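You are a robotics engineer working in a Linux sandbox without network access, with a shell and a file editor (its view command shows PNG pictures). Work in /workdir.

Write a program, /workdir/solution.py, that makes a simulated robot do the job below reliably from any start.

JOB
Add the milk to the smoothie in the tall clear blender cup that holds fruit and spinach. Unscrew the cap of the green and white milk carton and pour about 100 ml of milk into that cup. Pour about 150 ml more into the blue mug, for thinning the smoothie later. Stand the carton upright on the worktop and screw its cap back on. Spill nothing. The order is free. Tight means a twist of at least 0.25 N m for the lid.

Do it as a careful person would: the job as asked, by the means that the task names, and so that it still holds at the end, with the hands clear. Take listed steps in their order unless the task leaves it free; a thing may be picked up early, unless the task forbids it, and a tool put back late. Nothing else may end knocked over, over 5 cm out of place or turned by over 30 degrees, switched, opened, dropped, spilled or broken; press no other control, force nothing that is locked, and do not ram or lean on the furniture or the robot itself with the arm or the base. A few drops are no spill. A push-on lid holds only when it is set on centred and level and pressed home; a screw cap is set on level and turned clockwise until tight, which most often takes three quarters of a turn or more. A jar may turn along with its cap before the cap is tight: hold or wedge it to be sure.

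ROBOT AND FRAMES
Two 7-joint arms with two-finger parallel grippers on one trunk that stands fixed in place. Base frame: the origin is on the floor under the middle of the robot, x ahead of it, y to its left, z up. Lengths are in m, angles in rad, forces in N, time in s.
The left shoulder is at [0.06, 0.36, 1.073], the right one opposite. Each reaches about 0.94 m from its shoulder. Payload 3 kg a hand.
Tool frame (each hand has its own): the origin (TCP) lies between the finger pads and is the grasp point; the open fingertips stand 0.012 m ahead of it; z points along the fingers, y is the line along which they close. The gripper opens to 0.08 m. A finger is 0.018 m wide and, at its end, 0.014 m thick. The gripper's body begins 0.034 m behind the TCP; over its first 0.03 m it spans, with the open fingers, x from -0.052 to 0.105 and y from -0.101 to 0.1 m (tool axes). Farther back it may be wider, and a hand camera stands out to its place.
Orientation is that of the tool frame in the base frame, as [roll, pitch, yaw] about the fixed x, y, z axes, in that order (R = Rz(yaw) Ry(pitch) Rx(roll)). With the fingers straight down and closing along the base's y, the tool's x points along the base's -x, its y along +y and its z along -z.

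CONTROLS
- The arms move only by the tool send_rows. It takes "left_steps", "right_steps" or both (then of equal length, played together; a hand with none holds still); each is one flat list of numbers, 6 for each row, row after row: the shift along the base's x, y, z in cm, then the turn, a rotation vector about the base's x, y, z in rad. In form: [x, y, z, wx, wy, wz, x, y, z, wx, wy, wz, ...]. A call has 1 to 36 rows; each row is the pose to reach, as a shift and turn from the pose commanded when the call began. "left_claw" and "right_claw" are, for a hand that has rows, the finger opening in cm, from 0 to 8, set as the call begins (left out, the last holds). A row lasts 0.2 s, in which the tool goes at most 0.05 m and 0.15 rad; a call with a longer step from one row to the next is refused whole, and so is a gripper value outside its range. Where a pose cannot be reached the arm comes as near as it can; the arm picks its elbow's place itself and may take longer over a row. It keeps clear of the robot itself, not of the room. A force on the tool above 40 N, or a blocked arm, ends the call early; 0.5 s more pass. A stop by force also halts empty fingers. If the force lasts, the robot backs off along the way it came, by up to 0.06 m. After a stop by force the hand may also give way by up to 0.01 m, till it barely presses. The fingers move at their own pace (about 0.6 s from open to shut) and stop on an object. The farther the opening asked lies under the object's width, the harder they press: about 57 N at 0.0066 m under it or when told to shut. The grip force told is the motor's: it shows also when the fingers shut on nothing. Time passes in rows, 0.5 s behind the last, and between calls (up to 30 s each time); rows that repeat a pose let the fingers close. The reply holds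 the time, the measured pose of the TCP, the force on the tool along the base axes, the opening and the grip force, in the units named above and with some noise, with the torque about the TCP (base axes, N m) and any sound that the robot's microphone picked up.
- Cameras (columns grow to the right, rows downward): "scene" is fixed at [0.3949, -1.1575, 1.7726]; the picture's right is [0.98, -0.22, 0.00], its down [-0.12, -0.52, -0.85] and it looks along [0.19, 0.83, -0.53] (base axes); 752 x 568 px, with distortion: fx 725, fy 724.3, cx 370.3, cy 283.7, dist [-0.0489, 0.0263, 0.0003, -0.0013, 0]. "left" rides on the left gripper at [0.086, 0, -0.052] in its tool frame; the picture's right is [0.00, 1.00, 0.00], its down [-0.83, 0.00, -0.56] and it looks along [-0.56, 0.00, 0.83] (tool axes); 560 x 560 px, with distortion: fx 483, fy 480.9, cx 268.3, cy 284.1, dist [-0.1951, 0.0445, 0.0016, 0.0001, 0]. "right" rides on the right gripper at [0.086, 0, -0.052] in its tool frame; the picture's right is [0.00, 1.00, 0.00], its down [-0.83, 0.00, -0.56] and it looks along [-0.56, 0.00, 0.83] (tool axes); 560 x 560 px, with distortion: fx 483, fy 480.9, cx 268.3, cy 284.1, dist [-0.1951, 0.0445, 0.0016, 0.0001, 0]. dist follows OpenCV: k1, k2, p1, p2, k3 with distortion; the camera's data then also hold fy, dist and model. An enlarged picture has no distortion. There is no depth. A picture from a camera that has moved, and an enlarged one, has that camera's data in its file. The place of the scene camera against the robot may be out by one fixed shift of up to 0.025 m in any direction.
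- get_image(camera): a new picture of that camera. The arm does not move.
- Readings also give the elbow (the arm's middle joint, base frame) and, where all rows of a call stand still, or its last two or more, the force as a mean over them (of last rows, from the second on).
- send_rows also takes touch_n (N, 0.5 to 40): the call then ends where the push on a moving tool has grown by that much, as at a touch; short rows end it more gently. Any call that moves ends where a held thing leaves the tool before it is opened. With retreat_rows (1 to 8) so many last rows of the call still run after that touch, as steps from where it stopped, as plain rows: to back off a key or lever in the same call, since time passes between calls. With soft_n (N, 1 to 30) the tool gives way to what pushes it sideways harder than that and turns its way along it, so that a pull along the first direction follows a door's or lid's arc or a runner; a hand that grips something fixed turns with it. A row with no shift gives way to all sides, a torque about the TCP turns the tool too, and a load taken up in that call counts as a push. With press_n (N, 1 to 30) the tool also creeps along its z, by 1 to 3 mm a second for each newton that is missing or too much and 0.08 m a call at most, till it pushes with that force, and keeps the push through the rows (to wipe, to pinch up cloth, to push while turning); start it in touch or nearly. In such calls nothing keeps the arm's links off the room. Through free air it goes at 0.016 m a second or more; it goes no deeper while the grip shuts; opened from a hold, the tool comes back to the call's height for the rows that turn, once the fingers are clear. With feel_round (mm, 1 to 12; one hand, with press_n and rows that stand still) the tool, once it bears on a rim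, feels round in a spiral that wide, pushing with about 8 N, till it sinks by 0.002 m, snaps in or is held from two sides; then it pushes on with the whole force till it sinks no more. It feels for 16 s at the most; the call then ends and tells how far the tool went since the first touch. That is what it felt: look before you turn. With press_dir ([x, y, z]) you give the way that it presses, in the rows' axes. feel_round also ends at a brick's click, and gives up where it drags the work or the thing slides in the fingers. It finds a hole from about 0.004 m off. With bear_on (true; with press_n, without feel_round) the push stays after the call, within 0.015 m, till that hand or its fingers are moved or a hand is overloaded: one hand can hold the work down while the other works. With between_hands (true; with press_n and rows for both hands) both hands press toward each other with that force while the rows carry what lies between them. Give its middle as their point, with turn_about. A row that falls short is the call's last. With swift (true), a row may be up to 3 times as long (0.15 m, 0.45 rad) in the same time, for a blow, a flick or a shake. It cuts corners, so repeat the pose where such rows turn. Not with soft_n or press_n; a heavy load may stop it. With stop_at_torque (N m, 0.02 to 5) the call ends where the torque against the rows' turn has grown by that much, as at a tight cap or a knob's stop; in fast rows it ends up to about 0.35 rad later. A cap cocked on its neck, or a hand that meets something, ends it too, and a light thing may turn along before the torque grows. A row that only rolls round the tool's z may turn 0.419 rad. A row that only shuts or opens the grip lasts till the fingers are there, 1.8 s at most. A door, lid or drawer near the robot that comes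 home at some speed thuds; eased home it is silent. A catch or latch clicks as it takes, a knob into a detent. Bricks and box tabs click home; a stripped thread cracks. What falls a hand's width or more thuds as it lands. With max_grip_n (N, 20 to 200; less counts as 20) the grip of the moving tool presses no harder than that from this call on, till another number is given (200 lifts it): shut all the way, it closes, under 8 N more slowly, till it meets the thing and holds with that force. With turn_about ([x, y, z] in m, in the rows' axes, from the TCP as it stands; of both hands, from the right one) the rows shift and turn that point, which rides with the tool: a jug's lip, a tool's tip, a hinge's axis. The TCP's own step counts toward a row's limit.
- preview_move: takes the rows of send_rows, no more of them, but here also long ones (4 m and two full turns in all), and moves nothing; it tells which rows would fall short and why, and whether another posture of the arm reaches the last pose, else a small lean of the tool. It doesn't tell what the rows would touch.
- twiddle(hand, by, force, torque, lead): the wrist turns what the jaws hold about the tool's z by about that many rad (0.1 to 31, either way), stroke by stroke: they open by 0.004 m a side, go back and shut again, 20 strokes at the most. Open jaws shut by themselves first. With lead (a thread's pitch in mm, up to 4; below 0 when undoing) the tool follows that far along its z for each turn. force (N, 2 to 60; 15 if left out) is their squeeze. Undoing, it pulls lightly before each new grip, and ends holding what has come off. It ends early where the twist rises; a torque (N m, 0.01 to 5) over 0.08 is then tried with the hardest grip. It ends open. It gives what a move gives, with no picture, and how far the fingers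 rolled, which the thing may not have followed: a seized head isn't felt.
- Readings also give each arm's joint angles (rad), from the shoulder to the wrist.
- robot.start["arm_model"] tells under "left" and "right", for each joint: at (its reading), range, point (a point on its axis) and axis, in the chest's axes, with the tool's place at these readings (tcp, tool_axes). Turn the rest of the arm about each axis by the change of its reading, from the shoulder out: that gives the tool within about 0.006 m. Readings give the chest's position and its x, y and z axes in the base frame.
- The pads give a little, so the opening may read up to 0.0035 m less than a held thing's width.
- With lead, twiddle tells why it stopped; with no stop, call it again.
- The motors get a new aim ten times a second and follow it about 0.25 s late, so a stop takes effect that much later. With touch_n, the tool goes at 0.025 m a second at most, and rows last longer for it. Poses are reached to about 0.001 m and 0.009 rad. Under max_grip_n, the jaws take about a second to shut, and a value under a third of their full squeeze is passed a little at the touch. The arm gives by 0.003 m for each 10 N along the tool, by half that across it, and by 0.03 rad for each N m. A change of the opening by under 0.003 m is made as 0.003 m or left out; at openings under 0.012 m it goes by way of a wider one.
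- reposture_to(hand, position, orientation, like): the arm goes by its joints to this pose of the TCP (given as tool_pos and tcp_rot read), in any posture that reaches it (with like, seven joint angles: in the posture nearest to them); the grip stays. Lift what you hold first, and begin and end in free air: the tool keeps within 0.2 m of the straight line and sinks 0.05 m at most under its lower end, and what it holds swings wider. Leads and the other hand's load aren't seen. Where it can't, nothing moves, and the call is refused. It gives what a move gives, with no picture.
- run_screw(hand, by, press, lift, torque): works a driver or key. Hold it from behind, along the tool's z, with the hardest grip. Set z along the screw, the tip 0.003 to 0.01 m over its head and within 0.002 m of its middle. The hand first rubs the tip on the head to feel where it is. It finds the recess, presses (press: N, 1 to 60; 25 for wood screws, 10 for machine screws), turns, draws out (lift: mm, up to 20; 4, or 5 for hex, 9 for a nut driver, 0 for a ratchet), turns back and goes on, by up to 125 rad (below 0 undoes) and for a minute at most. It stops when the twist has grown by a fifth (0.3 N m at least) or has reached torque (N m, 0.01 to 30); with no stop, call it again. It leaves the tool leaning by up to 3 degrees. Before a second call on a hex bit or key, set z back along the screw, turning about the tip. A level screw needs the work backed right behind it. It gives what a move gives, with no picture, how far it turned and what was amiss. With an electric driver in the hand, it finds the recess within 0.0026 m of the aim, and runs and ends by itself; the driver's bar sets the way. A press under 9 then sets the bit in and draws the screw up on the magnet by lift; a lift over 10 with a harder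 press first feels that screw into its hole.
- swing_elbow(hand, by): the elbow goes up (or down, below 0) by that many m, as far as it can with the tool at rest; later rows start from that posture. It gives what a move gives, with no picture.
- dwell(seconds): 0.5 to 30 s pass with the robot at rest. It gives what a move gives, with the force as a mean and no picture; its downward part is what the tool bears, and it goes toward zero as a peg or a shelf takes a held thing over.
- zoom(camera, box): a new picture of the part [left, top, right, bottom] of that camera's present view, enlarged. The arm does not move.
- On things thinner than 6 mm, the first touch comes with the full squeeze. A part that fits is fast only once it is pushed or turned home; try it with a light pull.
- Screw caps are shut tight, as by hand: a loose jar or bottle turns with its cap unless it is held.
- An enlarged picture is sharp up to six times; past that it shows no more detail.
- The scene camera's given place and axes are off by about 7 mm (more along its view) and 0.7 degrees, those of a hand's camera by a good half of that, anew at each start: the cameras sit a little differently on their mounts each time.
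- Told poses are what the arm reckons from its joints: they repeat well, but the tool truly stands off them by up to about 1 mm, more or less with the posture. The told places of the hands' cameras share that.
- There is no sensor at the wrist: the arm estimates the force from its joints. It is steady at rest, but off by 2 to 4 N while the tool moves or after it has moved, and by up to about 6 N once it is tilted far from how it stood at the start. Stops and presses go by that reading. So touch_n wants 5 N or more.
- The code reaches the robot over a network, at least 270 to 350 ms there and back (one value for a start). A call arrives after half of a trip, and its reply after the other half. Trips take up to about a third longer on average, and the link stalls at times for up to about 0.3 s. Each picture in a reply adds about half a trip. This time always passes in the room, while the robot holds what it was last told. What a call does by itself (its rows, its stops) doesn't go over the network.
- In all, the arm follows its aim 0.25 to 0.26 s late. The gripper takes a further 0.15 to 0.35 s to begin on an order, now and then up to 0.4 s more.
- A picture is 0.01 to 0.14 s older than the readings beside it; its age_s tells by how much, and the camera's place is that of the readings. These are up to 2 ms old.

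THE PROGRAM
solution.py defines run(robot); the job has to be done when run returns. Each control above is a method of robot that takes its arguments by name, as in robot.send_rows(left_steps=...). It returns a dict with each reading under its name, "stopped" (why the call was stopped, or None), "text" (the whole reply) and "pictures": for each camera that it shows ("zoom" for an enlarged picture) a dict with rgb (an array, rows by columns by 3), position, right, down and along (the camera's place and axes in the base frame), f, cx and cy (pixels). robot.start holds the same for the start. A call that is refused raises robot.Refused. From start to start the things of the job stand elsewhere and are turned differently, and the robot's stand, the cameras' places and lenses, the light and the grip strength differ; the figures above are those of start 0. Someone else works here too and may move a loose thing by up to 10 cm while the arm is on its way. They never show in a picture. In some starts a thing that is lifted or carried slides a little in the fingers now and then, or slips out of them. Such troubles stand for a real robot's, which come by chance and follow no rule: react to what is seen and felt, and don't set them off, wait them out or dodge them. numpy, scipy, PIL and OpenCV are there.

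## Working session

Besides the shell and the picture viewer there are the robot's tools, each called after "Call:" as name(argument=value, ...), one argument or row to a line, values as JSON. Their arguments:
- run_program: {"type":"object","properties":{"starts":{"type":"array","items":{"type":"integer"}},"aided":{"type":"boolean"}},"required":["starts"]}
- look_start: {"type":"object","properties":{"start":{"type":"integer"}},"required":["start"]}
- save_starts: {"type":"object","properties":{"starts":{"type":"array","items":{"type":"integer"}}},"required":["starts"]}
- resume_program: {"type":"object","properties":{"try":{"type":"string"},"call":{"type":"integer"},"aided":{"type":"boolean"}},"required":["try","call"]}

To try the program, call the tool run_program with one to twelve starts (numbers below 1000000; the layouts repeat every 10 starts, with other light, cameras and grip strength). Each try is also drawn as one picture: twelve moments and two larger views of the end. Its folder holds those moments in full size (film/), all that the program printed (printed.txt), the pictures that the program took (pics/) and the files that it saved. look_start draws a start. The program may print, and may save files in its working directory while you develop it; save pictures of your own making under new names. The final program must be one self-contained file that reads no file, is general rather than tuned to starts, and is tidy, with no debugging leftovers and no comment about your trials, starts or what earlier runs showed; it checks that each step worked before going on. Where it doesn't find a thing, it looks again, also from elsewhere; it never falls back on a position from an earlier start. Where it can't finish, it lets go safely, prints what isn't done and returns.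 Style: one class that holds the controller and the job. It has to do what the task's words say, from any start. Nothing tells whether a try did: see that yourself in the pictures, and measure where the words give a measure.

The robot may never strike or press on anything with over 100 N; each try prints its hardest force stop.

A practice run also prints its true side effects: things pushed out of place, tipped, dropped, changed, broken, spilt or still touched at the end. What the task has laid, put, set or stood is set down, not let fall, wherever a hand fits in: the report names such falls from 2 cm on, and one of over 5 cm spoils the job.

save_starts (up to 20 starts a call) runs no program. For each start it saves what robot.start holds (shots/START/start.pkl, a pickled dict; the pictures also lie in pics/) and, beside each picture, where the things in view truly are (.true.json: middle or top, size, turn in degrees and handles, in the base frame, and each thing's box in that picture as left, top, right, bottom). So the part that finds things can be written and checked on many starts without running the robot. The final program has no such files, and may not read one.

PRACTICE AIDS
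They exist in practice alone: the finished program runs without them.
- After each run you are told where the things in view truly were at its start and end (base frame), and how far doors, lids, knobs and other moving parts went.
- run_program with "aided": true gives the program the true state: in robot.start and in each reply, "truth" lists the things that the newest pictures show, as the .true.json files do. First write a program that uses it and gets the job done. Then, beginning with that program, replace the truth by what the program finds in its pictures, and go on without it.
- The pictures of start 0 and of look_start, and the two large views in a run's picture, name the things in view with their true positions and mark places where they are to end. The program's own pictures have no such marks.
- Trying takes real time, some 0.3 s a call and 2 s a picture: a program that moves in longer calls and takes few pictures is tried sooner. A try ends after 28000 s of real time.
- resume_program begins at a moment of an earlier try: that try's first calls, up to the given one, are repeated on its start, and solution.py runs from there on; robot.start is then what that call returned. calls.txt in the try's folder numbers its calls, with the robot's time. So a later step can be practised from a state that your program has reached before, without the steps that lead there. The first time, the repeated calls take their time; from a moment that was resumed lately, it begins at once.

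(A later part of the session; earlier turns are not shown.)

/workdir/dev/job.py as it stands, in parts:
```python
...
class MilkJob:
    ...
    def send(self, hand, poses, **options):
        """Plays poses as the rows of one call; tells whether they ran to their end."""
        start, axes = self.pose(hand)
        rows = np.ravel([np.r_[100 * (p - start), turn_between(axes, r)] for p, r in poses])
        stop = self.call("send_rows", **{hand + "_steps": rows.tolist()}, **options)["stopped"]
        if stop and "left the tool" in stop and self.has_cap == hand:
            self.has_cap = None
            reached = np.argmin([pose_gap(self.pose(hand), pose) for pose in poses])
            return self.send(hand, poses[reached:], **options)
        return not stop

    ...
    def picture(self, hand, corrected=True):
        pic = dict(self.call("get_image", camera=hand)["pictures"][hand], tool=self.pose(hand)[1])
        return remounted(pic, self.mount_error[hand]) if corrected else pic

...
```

Call:
run_program(
  starts=[94,110,111,112,113,114,115,116,117,118,119,124],
)

```text
start 94: the program ran to its end; ended at 320 s after 153 calls; force stops 0; side effects: none; picture: runs/015_start94/film.png
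truly, at the start (base frame, m): milk carton middle [0.64, -0.408, 1.016], turned -39.0 degrees; tall blender cup middle [0.906, 0.048, 0.969], turned -75.0 degrees; mug middle [0.685, -0.02, 0.947], turned 5.0 degrees; worktop top [0.91, -0.09, 0.9], turned -90.0 degrees; lid middle [0.64, -0.408, 1.131], turned -39.0 degrees
truly, at the end (base frame, m): milk carton middle [0.592, -0.089, 1.016], turned 0.0 degrees; tall blender cup middle [0.906, 0.048, 0.969], turned -75.0 degrees; mug middle [0.685, -0.02, 0.947], turned 5.0 degrees; worktop top [0.91, -0.09, 0.9], turned -90.0 degrees; lid middle [0.592, -0.089, 1.131], turned 89.0 degrees
truly, parts that move: honey lid turns from 0 (shut) to 165 (open) degrees: 123.2 at the start, 123.2 to 123.2 on the way, 123.2 at the end; pulse key slides from 0 (shut) to 4 (open) mm: -0 at the start, -0 to -0 on the way, -0 at the end; speed dial turns from 0 (shut) to 110 (open) degrees: 0 at the start, 0 to 0 on the way, 0 at the end; safety collar slides from 0 (shut) to 2 (open) mm: -0 at the start, -0 to -0 on the way, -0 at the end; drive coupling turns from 0 (shut) to 360 (open) degrees: -0 at the start, -0 to -0 on the way, -0 at the end; kitchen scale tare button slides from 0 (shut) to 2 (open) mm: -0 at the start, -0 to -0 on the way, -0 at the end; top drawer slides from 0 (shut) to 615 (open) mm: 0 at the start, 0 to 0 on the way, 0 at the end
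Done: about 100 ml of 100 ml of milk went into the cup.
Done: about 150 ml of 150 ml of milk went into the mug.
The carton is closed.

start 110: the program ran to its end; ended at 1698 s after 881 calls; force stops 0; side effects: milk carton broken; picture: runs/015_start110/film.png
truly, at the start (base frame, m): milk carton middle [0.634, -0.488, 1.016], turned -69.0 degrees; tall blender cup middle [0.856, -0.001, 0.969], turned -75.0 degrees; mug middle [0.602, 0.237, 0.947], turned 173.0 degrees; worktop top [0.86, -0.14, 0.9], turned -90.0 degrees; lid middle [0.634, -0.488, 1.131], turned -69.0 degrees; spinach leaf middle [0.859, -0.005, 1.008], turned 46.0 degrees; spinach leaf middle [0.855, 0.016, 0.995], turned 1.0 degrees; spinach leaf middle [0.874, -0.016, 1.005], turned -7.0 degrees; spinach leaf middle [0.879, -0.003, 1.005], turned 87.0 degrees; spinach leaf middle [0.884, 0.007, 0.995], turned 117.0 degrees
truly, at the end (base frame, m): milk carton middle [0.567, 0.0, 1.016], turned 1.0 degrees; tall blender cup middle [0.856, -0.001, 0.969], turned -75.0 degrees; mug middle [0.602, 0.237, 0.947], turned 173.0 degrees; worktop top [0.86, -0.14, 0.9], turned -90.0 degrees
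truly, parts that move: pulse key slides from 0 (shut) to 4 (open) mm: -0 at the start, -0 to -0 on the way, -0 at the end; honey lid turns from 0 (shut) to 165 (open) degrees: 123.2 at the start, 123.2 to 123.2 on the way, 123.2 at the end; speed dial turns from 0 (shut) to 110 (open) degrees: 0 at the start, 0 to 0 on the way, 0 at the end; drive coupling turns from 0 (shut) to 360 (open) degrees: -0 at the start, -0 to -0 on the way, -0 at the end; safety collar slides from 0 (shut) to 2 (open) mm: -0 at the start, -0 to -0 on the way, -0 at the end; kitchen scale tare button slides from 0 (shut) to 2 (open) mm: -0 at the start, -0 to -0 on the way, -0 at the end; top drawer slides from 0 (shut) to 615 (open) mm: 0 at the start, 0 to 0 on the way, 0 at the end; second drawer slides from 0 (shut) to 615 (open) mm: 0 at the start, 0 to 0 on the way, 0 at the end
Stopped: the carton could not be taken.
Stopped: the carton could not be taken.
Stopped: the carton could not be taken.
Not done: about 0 ml of 100 ml of milk went into the cup.
Not done: about 0 ml of 150 ml of milk went into the mug.
Not done: the carton's cap is not screwed on.

start 111: the program ran to its end; ended at 301 s after 150 calls; force stops 0; side effects: none; picture: runs/015_start111/film.png
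truly, at the start (base frame, m): milk carton middle [0.691, -0.01, 1.016], turned -154.0 degrees; tall blender cup middle [0.856, 0.048, 0.969], turned -75.0 degrees; mug middle [0.67, 0.264, 0.947], turned 65.0 degrees; worktop top [0.86, -0.09, 0.9], turned -90.0 degrees; lid middle [0.691, -0.01, 1.131], turned -154.0 degrees
truly, at the end (base frame, m): milk carton middle [0.564, -0.001, 1.016], turned -179.0 degrees; tall blender cup middle [0.856, 0.048, 0.969], turned -75.0 degrees; mug middle [0.67, 0.264, 0.947], turned 65.0 degrees; worktop top [0.86, -0.09, 0.9], turned -90.0 degrees; lid middle [0.564, -0.001, 1.131], turned -90.0 degrees
truly, parts that move: pulse key slides from 0 (shut) to 4 (open) mm: -0 at the start, -0 to -0 on the way, -0 at the end; speed dial turns from 0 (shut) to 110 (open) degrees: 0 at the start, 0 to 0 on the way, 0 at the end; safety collar slides from 0 (shut) to 2 (open) mm: -0 at the start, -0 to -0 on the way, -0 at the end; honey lid turns from 0 (shut) to 165 (open) degrees: 123.2 at the start, 123.2 to 123.2 on the way, 123.2 at the end; kitchen scale tare button slides from 0 (shut) to 2 (open) mm: -0 at the start, -0 to -0 on the way, -0 at the end; top drawer slides from 0 (shut) to 615 (open) mm: 0 at the start, 0 to 0 on the way, 0 at the end
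Done: about 100 ml of 100 ml of milk went into the cup.
Done: about 149 ml of 150 ml of milk went into the mug.
The carton is closed.

start 112: the program ran to its end; ended at 339 s after 164 calls; force stops 0; side effects: none; picture: runs/015_start112/film.png
truly, at the start (base frame, m): milk carton middle [0.634, -0.011, 1.016], turned 57.0 degrees; tall blender cup middle [0.806, 0.098, 0.969], turned -75.0 degrees; mug middle [0.575, 0.43, 0.947], turned 18.0 degrees; worktop top [0.81, -0.04, 0.9], turned -90.0 degrees; lid middle [0.634, -0.011, 1.131], turned 57.0 degrees
truly, at the end (base frame, m): milk carton middle [0.573, -0.012, 1.016], turned -1.0 degrees; tall blender cup middle [0.806, 0.098, 0.969], turned -75.0 degrees; mug middle [0.575, 0.43, 0.947], turned 18.0 degrees; worktop top [0.81, -0.04, 0.9], turned -90.0 degrees; lid middle [0.573, -0.012, 1.131], turned 89.0 degrees
truly, parts that move: pulse key slides from 0 (shut) to 4 (open) mm: -0 at the start, -0 to -0 on the way, -0 at the end; speed dial turns from 0 (shut) to 110 (open) degrees: 0 at the start, 0 to 0 on the way, 0 at the end; honey lid turns from 0 (shut) to 165 (open) degrees: 123.2 at the start, 123.2 to 123.2 on the way, 123.2 at the end; kitchen scale tare button slides from 0 (shut) to 2 (open) mm: -0 at the start, -0 to -0 on the way, -0 at the end
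Done: about 100 ml of 100 ml of milk went into the cup.
Done: about 150 ml of 150 ml of milk went into the mug.
The carton is closed.

start 113: the program ran to its end; ended at 317 s after 143 calls; force stops 0; side effects: none; picture: runs/015_start113/film.png
truly, at the start (base frame, m): milk carton middle [0.679, -0.092, 1.016], turned 26.0 degrees; tall blender cup middle [0.806, -0.002, 0.969], turned -75.0 degrees; mug middle [0.59, 0.08, 0.947], turned 75.0 degrees; worktop top [0.81, -0.14, 0.9], turned -90.0 degrees; lid middle [0.679, -0.092, 1.131], turned 26.0 degrees; spinach leaf middle [0.804, 0.028, 0.999], turned 19.0 degrees; spinach leaf middle [0.794, 0.004, 1.0], turned -81.0 degrees; spinach leaf middle [0.806, 0.023, 1.0], turned 31.0 degrees; spinach leaf middle [0.809, -0.005, 1.008], turned 46.0 degrees; spinach leaf middle [0.805, 0.016, 0.995], turned 1.0 degrees; spinach leaf middle [0.809, -0.021, 1.006], turned -41.0 degrees; spinach leaf middle [0.821, 0.003, 0.994], turned -117.0 degrees; spinach leaf middle [0.824, -0.016, 1.005], turned -7.0 degrees; spinach leaf middle [0.829, -0.004, 1.005], turned 87.0 degrees; spinach leaf middle [0.834, 0.006, 0.995], turned 117.0 degrees
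truly, at the end (base frame, m): milk carton middle [0.531, -0.081, 1.016], turned 1.0 degrees; tall blender cup middle [0.806, -0.002, 0.969], turned -75.0 degrees; mug middle [0.59, 0.08, 0.947], turned 75.0 degrees; worktop top [0.81, -0.14, 0.9], turned -90.0 degrees; lid middle [0.531, -0.081, 1.131], turned 90.0 degrees
truly, parts that move: pulse key slides from 0 (shut) to 4 (open) mm: -0 at the start, -0 to -0 on the way, -0 at the end; speed dial turns from 0 (shut) to 110 (open) degrees: 0 at the start, 0 to 0 on the way, 0 at the end; honey lid turns from 0 (shut) to 165 (open) degrees: 123.2 at the start, 123.2 to 123.2 on the way, 123.2 at the end; kitchen scale tare button slides from 0 (shut) to 2 (open) mm: -0 at the start, -0 to -0 on the way, -0 at the end
Done: about 101 ml of 100 ml of milk went into the cup.
Done: about 149 ml of 150 ml of milk went into the mug.
The carton is closed.

start 114: the program ran to its end; ended at 67 s after 43 calls; force stops 0; side effects: milk carton tipped; picture: runs/015_start114/film.png
truly, at the start (base frame, m): milk carton middle [0.64, -0.408, 1.016], turned -39.0 degrees; tall blender cup middle [0.906, 0.048, 0.969], turned -75.0 degrees; mug middle [0.685, -0.02, 0.947], turned 5.0 degrees; worktop top [0.91, -0.09, 0.9], turned -90.0 degrees; lid middle [0.64, -0.408, 1.131], turned -39.0 degrees
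truly, at the end (base frame, m): milk carton middle [0.731, -0.231, 0.934], turned -43.0 degrees; tall blender cup middle [0.906, 0.048, 0.969], turned -75.0 degrees; mug middle [0.685, -0.02, 0.947], turned 5.0 degrees; worktop top [0.91, -0.09, 0.9], turned -90.0 degrees
Stopped: not found: the carton.
Not done: about 0 ml of 100 ml of milk went into the cup.
Not done: about 0 ml of 150 ml of milk went into the mug.
The carton is closed.

start 115: the program ran to its end; ended at 317 s after 154 calls; force stops 0; side effects: none; picture: runs/015_start115/film.png
truly, at the start (base frame, m): milk carton middle [0.56, -0.295, 1.016], turned -170.0 degrees; tall blender cup middle [0.856, 0.048, 0.969], turned -75.0 degrees; mug middle [0.566, 0.334, 0.947], turned 157.0 degrees; worktop top [0.86, -0.09, 0.9], turned -90.0 degrees; lid middle [0.56, -0.295, 1.131], turned -170.0 degrees
truly, at the end (base frame, m): milk carton middle [0.574, 0.003, 1.016], turned 179.0 degrees; tall blender cup middle [0.856, 0.048, 0.969], turned -75.0 degrees; mug middle [0.566, 0.334, 0.947], turned 157.0 degrees; worktop top [0.86, -0.09, 0.9], turned -90.0 degrees; lid middle [0.574, 0.003, 1.131], turned -92.0 degrees
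truly, parts that move: pulse key slides from 0 (shut) to 4 (open) mm: -0 at the start, -0 to -0 on the way, -0 at the end; honey lid turns from 0 (shut) to 165 (open) degrees: 123.2 at the start, 123.2 to 123.2 on the way, 123.2 at the end; speed dial turns from 0 (shut) to 110 (open) degrees: 0 at the start, 0 to 0 on the way, 0 at the end; drive coupling turns from 0 (shut) to 360 (open) degrees: -0 at the start, -0 to -0 on the way, -0 at the end; safety collar slides from 0 (shut) to 2 (open) mm: -0 at the start, -0 to -0 on the way, -0 at the end; kitchen scale tare button slides from 0 (shut) to 2 (open) mm: -0 at the start, -0 to -0 on the way, -0 at the end
Done: about 100 ml of 100 ml of milk went into the cup.
Done: about 148 ml of 150 ml of milk went into the mug.
The carton is closed.

start 116: the program ran to its end; ended at 307 s after 138 calls; force stops 0; side effects: none; picture: runs/015_start116/film.png
truly, at the start (base frame, m): milk carton middle [0.522, -0.236, 1.016], turned -101.0 degrees; tall blender cup middle [0.856, 0.099, 0.969], turned -75.0 degrees; mug middle [0.611, 0.283, 0.947], turned 27.0 degrees; worktop top [0.86, -0.04, 0.9], turned -90.0 degrees; lid middle [0.522, -0.236, 1.131], turned -101.0 degrees
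truly, at the end (base frame, m): milk carton middle [0.569, -0.001, 1.016], turned 0.0 degrees; tall blender cup middle [0.856, 0.099, 0.969], turned -75.0 degrees; mug middle [0.611, 0.283, 0.947], turned 27.0 degrees; worktop top [0.86, -0.04, 0.9], turned -90.0 degrees; lid middle [0.569, -0.001, 1.131], turned 89.0 degrees
truly, parts that move: honey lid turns from 0 (shut) to 165 (open) degrees: 123.2 at the start, 123.2 to 123.2 on the way, 123.2 at the end; pulse key slides from 0 (shut) to 4 (open) mm: -0 at the start, -0 to -0 on the way, -0 at the end; speed dial turns from 0 (shut) to 110 (open) degrees: 0 at the start, 0 to 0 on the way, 0 at the end; safety collar slides from 0 (shut) to 2 (open) mm: -0 at the start, -0 to -0 on the way, -0 at the end; top drawer slides from 0 (shut) to 615 (open) mm: 0 at the start, 0 to 0 on the way, 0 at the end
Done: about 99 ml of 100 ml of milk went into the cup.
Done: about 149 ml of 150 ml of milk went into the mug.
The carton is closed.

start 117: the program ran to its end; ended at 319 s after 156 calls; force stops 0; side effects: none; picture: runs/015_start117/film.png
truly, at the start (base frame, m): milk carton middle [0.73, -0.347, 1.016], turned 21.0 degrees; tall blender cup middle [0.906, -0.002, 0.969], turned -75.0 degrees; mug middle [0.63, 0.272, 0.947], turned -59.0 degrees; worktop top [0.91, -0.14, 0.9], turned -90.0 degrees; lid middle [0.73, -0.347, 1.131], turned 21.0 degrees
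truly, at the end (base frame, m): milk carton middle [0.612, 0.0, 1.016], turned 0.0 degrees; tall blender cup middle [0.906, -0.002, 0.969], turned -75.0 degrees; mug middle [0.63, 0.272, 0.947], turned -59.0 degrees; worktop top [0.91, -0.14, 0.9], turned -90.0 degrees; lid middle [0.612, 0.0, 1.131], turned 89.0 degrees
truly, parts that move: speed dial turns from 0 (shut) to 110 (open) degrees: 0 at the start, 0 to 0 on the way, 0 at the end; pulse key slides from 0 (shut) to 4 (open) mm: -0 at the start, -0 to -0 on the way, -0 at the end; safety collar slides from 0 (shut) to 2 (open) mm: -0 at the start, -0 to -0 on the way, -0 at the end; honey lid turns from 0 (shut) to 165 (open) degrees: 123.2 at the start, 123.2 to 123.2 on the way, 123.2 at the end; kitchen scale tare button slides from 0 (shut) to 2 (open) mm: -0 at the start, -0 to -0 on the way, -0 at the end
Done: about 100 ml of 100 ml of milk went into the cup.
Done: about 150 ml of 150 ml of milk went into the mug.
The carton is closed.

start 118: the program ran to its end; ended at 305 s after 140 calls; force stops 0; side effects: none; picture: runs/015_start118/film.png
truly, at the start (base frame, m): milk carton middle [0.739, -0.186, 1.016], turned 37.0 degrees; tall blender cup middle [0.856, 0.048, 0.969], turned -75.0 degrees; mug middle [0.54, 0.308, 0.947], turned -58.0 degrees; worktop top [0.86, -0.09, 0.9], turned -90.0 degrees; lid middle [0.739, -0.186, 1.131], turned 37.0 degrees; spinach leaf middle [0.809, -0.37, 0.931], turned -75.0 degrees; spinach leaf middle [0.819, -0.35, 0.927], turned -127.0 degrees; spinach leaf middle [0.813, -0.39, 0.922], turned -39.0 degrees
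truly, at the end (base frame, m): milk carton middle [0.566, 0.003, 1.016], turned 1.0 degrees; tall blender cup middle [0.856, 0.048, 0.969], turned -75.0 degrees; mug middle [0.54, 0.308, 0.947], turned -58.0 degrees; worktop top [0.86, -0.09, 0.9], turned -90.0 degrees; lid middle [0.566, 0.003, 1.131], turned 90.0 degrees
truly, parts that move: speed dial turns from 0 (shut) to 110 (open) degrees: 0 at the start, 0 to 0 on the way, 0 at the end; pulse key slides from 0 (shut) to 4 (open) mm: -0 at the start, -0 to -0 on the way, -0 at the end
Done: about 99 ml of 100 ml of milk went into the cup.
Done: about 149 ml of 150 ml of milk went into the mug.
The carton is closed.

start 119: the program ran to its end; ended at 316 s after 149 calls; force stops 0; side effects: none; picture: runs/015_start119/film.png
truly, at the start (base frame, m): milk carton middle [0.635, -0.213, 1.016], turned 84.0 degrees; tall blender cup middle [0.856, 0.048, 0.969], turned -75.0 degrees; mug middle [0.627, 0.307, 0.947], turned 65.0 degrees; worktop top [0.86, -0.09, 0.9], turned -90.0 degrees; lid middle [0.635, -0.213, 1.131], turned 84.0 degrees
truly, at the end (base frame, m): milk carton middle [0.57, 0.001, 1.016], turned -180.0 degrees; tall blender cup middle [0.856, 0.049, 0.969], turned -74.0 degrees; mug middle [0.627, 0.307, 0.947], turned 65.0 degrees; worktop top [0.86, -0.09, 0.9], turned -90.0 degrees; lid middle [0.57, 0.001, 1.131], turned -91.0 degrees
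truly, parts that move: speed dial turns from 0 (shut) to 110 (open) degrees: 0 at the start, 0 to 0 on the way, 0 at the end; pulse key slides from 0 (shut) to 4 (open) mm: -0 at the start, -0 to -0 on the way, -0 at the end; honey lid turns from 0 (shut) to 165 (open) degrees: 123.2 at the start, 123.2 to 123.2 on the way, 123.2 at the end; kitchen scale tare button slides from 0 (shut) to 2 (open) mm: -0 at the start, -0 to -0 on the way, -0 at the end
Done: about 101 ml of 100 ml of milk went into the cup.
Done: about 148 ml of 150 ml of milk went into the mug.
The carton is closed.

start 124: the program ran to its end; ended at 322 s after 147 calls; force stops 0; side effects: none; picture: runs/015_start124/film.png
truly, at the start (base frame, m): milk carton middle [0.64, -0.408, 1.016], turned -39.0 degrees; tall blender cup middle [0.906, 0.048, 0.969], turned -75.0 degrees; mug middle [0.685, -0.02, 0.947], turned 5.0 degrees; worktop top [0.91, -0.09, 0.9], turned -90.0 degrees; lid middle [0.64, -0.408, 1.131], turned -39.0 degrees
truly, at the end (base frame, m): milk carton middle [0.585, -0.091, 1.016], turned 0.0 degrees; tall blender cup middle [0.906, 0.048, 0.969], turned -75.0 degrees; mug middle [0.685, -0.02, 0.947], turned 5.0 degrees; worktop top [0.91, -0.09, 0.9], turned -90.0 degrees; lid middle [0.585, -0.091, 1.131], turned 89.0 degrees
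truly, parts that move: honey lid turns from 0 (shut) to 165 (open) degrees: 123.2 at the start, 123.2 to 123.2 on the way, 123.2 at the end; pulse key slides from 0 (shut) to 4 (open) mm: -0 at the start, -0 to -0 on the way, -0 at the end; speed dial turns from 0 (shut) to 110 (open) degrees: 0 at the start, 0 to 0 on the way, 0 at the end; safety collar slides from 0 (shut) to 2 (open) mm: -0 at the start, -0 to -0 on the way, -0 at the end; kitchen scale tare button slides from 0 (shut) to 2 (open) mm: -0 at the start, -0 to -0 on the way, -0 at the end; top drawer slides from 0 (shut) to 615 (open) mm: 0 at the start, 0 to 0 on the way, 0 at the end
Done: about 102 ml of 100 ml of milk went into the cup.
Done: about 150 ml of 150 ml of milk went into the mug.
The carton is closed.
```

```bash
cd /workdir; cat runs/015_start114/calls.txt | tr '\n' ';' | sed 's/send_rows/S/g; s/get_image/I/g'; echo; ls runs/015_start114/pics | grep png | tr '\n' ' '; echo; head -130 runs/015_start110/calls.txt | tr '\n' ';' | sed 's/send_rows/S/g; s/get_image/I/g'; echo; ls runs/015_start110/pics | grep png | head -70 | tr '\n' ' '
```

```text
1 2.1 s S;2 2.5 s I;3 4.0 s S;4 6.1 s S;5 6.5 s I;6 10.4 s S;7 10.8 s I;8 15.6 s S;9 16.0 s I;10 17.7 s S;11 18.2 s I;12 19.7 s S;13 20.1 s I;14 24.2 s S;15 26.4 s S;16 26.8 s I;17 27.4 s I;18 29.4 s S;19 29.8 s I;20 32.5 s S;21 34.6 s S;22 36.1 s S;23 37.3 s S;24 38.5 s S;25 41.6 s S;26 42.0 s I;27 43.4 s S;28 43.8 s I;29 46.3 s S;30 46.7 s I;31 49.1 s S;32 51.3 s S;33 51.7 s I;34 54.2 s S;35 56.1 s S;36 56.6 s I;37 58.9 s S;38 60.8 s S;39 61.2 s I;40 63.4 s S;41 64.5 s S;42 65.6 s S;43 66.6 s S;
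000_left.png 000_right.png 000_scene.png 002_left.png 006_right.png 008_right.png 011_right.png 013_right.png 015_right.png 019_right.png 020_left.png 023_right.png 032_right.png 034_left.png 036_right.png 040_left.png 044_right.png 048_left.png 
1 2.7 s S;2 3.0 s I;3 4.4 s S;4 6.6 s S;5 6.9 s I;6 12.2 s S;7 12.5 s I;8 17.1 s S;9 17.4 s I;10 18.9 s S;11 19.2 s I;12 20.6 s S;13 20.9 s I;14 24.9 s S;15 26.8 s S;16 27.1 s I;17 27.6 s I;18 29.6 s S;19 29.9 s I;20 35.8 s S;21 36.1 s I;22 39.8 s S;23 41.6 s S;24 43.1 s S;25 44.1 s S;26 50.3 s S;27 54.5 s S;28 54.8 s I;29 59.4 s S;30 59.7 s I;31 61.2 s S;32 61.5 s I;33 63.3 s S;34 63.6 s I;35 67.6 s S;36 69.5 s S;37 69.8 s I;38 70.3 s I;39 72.2 s S;40 74.2 s S;41 76.1 s S;42 108.8 s twiddle;43 110.6 s S;44 114.0 s S;45 114.3 s I;46 115.0 s I;47 115.4 s zoom;48 117.7 s S;49 118.0 s I;50 118.5 s zoom;51 122.7 s S;52 123.0 s I;53 125.3 s S;54 127.0 s S;55 129.4 s S;56 134.0 s S;57 138.6 s S;58 139.6 s S;59 143.8 s S;60 144.2 s I;61 145.5 s S;62 149.9 s S;63 154.3 s S;64 157.9 s S;65 159.0 s swing_elbow;66 159.3 s I;67 161.1 s S;68 161.4 s I;69 165.4 s S;70 167.3 s S;71 167.6 s I;72 169.2 s S;73 171.6 s S;74 172.6 s S;75 173.7 s swing_elbow;76 174.0 s I;77 175.8 s S;78 176.1 s I;79 180.0 s S;80 182.0 s S;81 182.3 s I;82 183.6 s S;83 186.1 s S;84 189.5 s S;85 194.1 s S;86 195.1 s S;87 199.3 s S;88 199.6 s I;89 207.1 s S;90 207.4 s I;91 211.8 s S;92 212.1 s I;93 213.6 s S;94 213.9 s I;95 215.5 s S;96 215.8 s I;97 220.4 s S;98 220.7 s I;99 222.2 s S;100 222.5 s I;101 223.9 s S;102 224.2 s I;103 228.2 s S;104 230.1 s S;105 230.4 s I;106 230.8 s I;107 232.8 s S;108 233.1 s I;109 234.3 s S;110 234.6 s I;111 238.2 s S;112 240.4 s S;113 241.9 s S;114 242.9 s S;115 247.3 s S;116 251.7 s S;117 255.4 s S;118 256.5 s swing_elbow;119 256.8 s I;120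 258.6 s S;121 258.9 s I;122 262.8 s S;123 264.8 s S;124 265.1 s I;125 266.5 s S;126 268.9 s S;127 269.9 s S;128 271.0 s swing_elbow;129 271.3 s I;130 273.1 s S;
000_left.png 000_right.png 000_scene.png 002_left.png 006_right.png 009_right.png 011_right.png 014_right.png 016_right.png 020_right.png 021_left.png 023_right.png 026_right.png 035_left.png 038_left.png 040_left.png 042_left.png 046_right.png 047_left.png 056_left.png 057_left.png 059_zoom.png 061_left.png 062_zoom.png 065_left.png 075_right.png 083_left.png 085_left.png 089_right.png 094_left.png 096_left.png 100_right.png 108_right.png 111_right.png 113_right.png 115_right.png 117_right.png 120_right.png 122_right.png 124_right.png 127_right.png 128_left.png 131_right.png 133_right.png 143_left.png 145_left.png 149_right.png 154_left.png 156_left.png 160_right.png 168_right.png 170_right.png 173_right.png 175_right.png 177_right.png 179_right.png 181_right.png 183_right.png 186_right.png 188_right.png 191_right.png 193_right.png 196_right.png 198_right.png 200_right.png 202_right.png 204_right.png 206_right.png 209_right.png 211_right.png 
```

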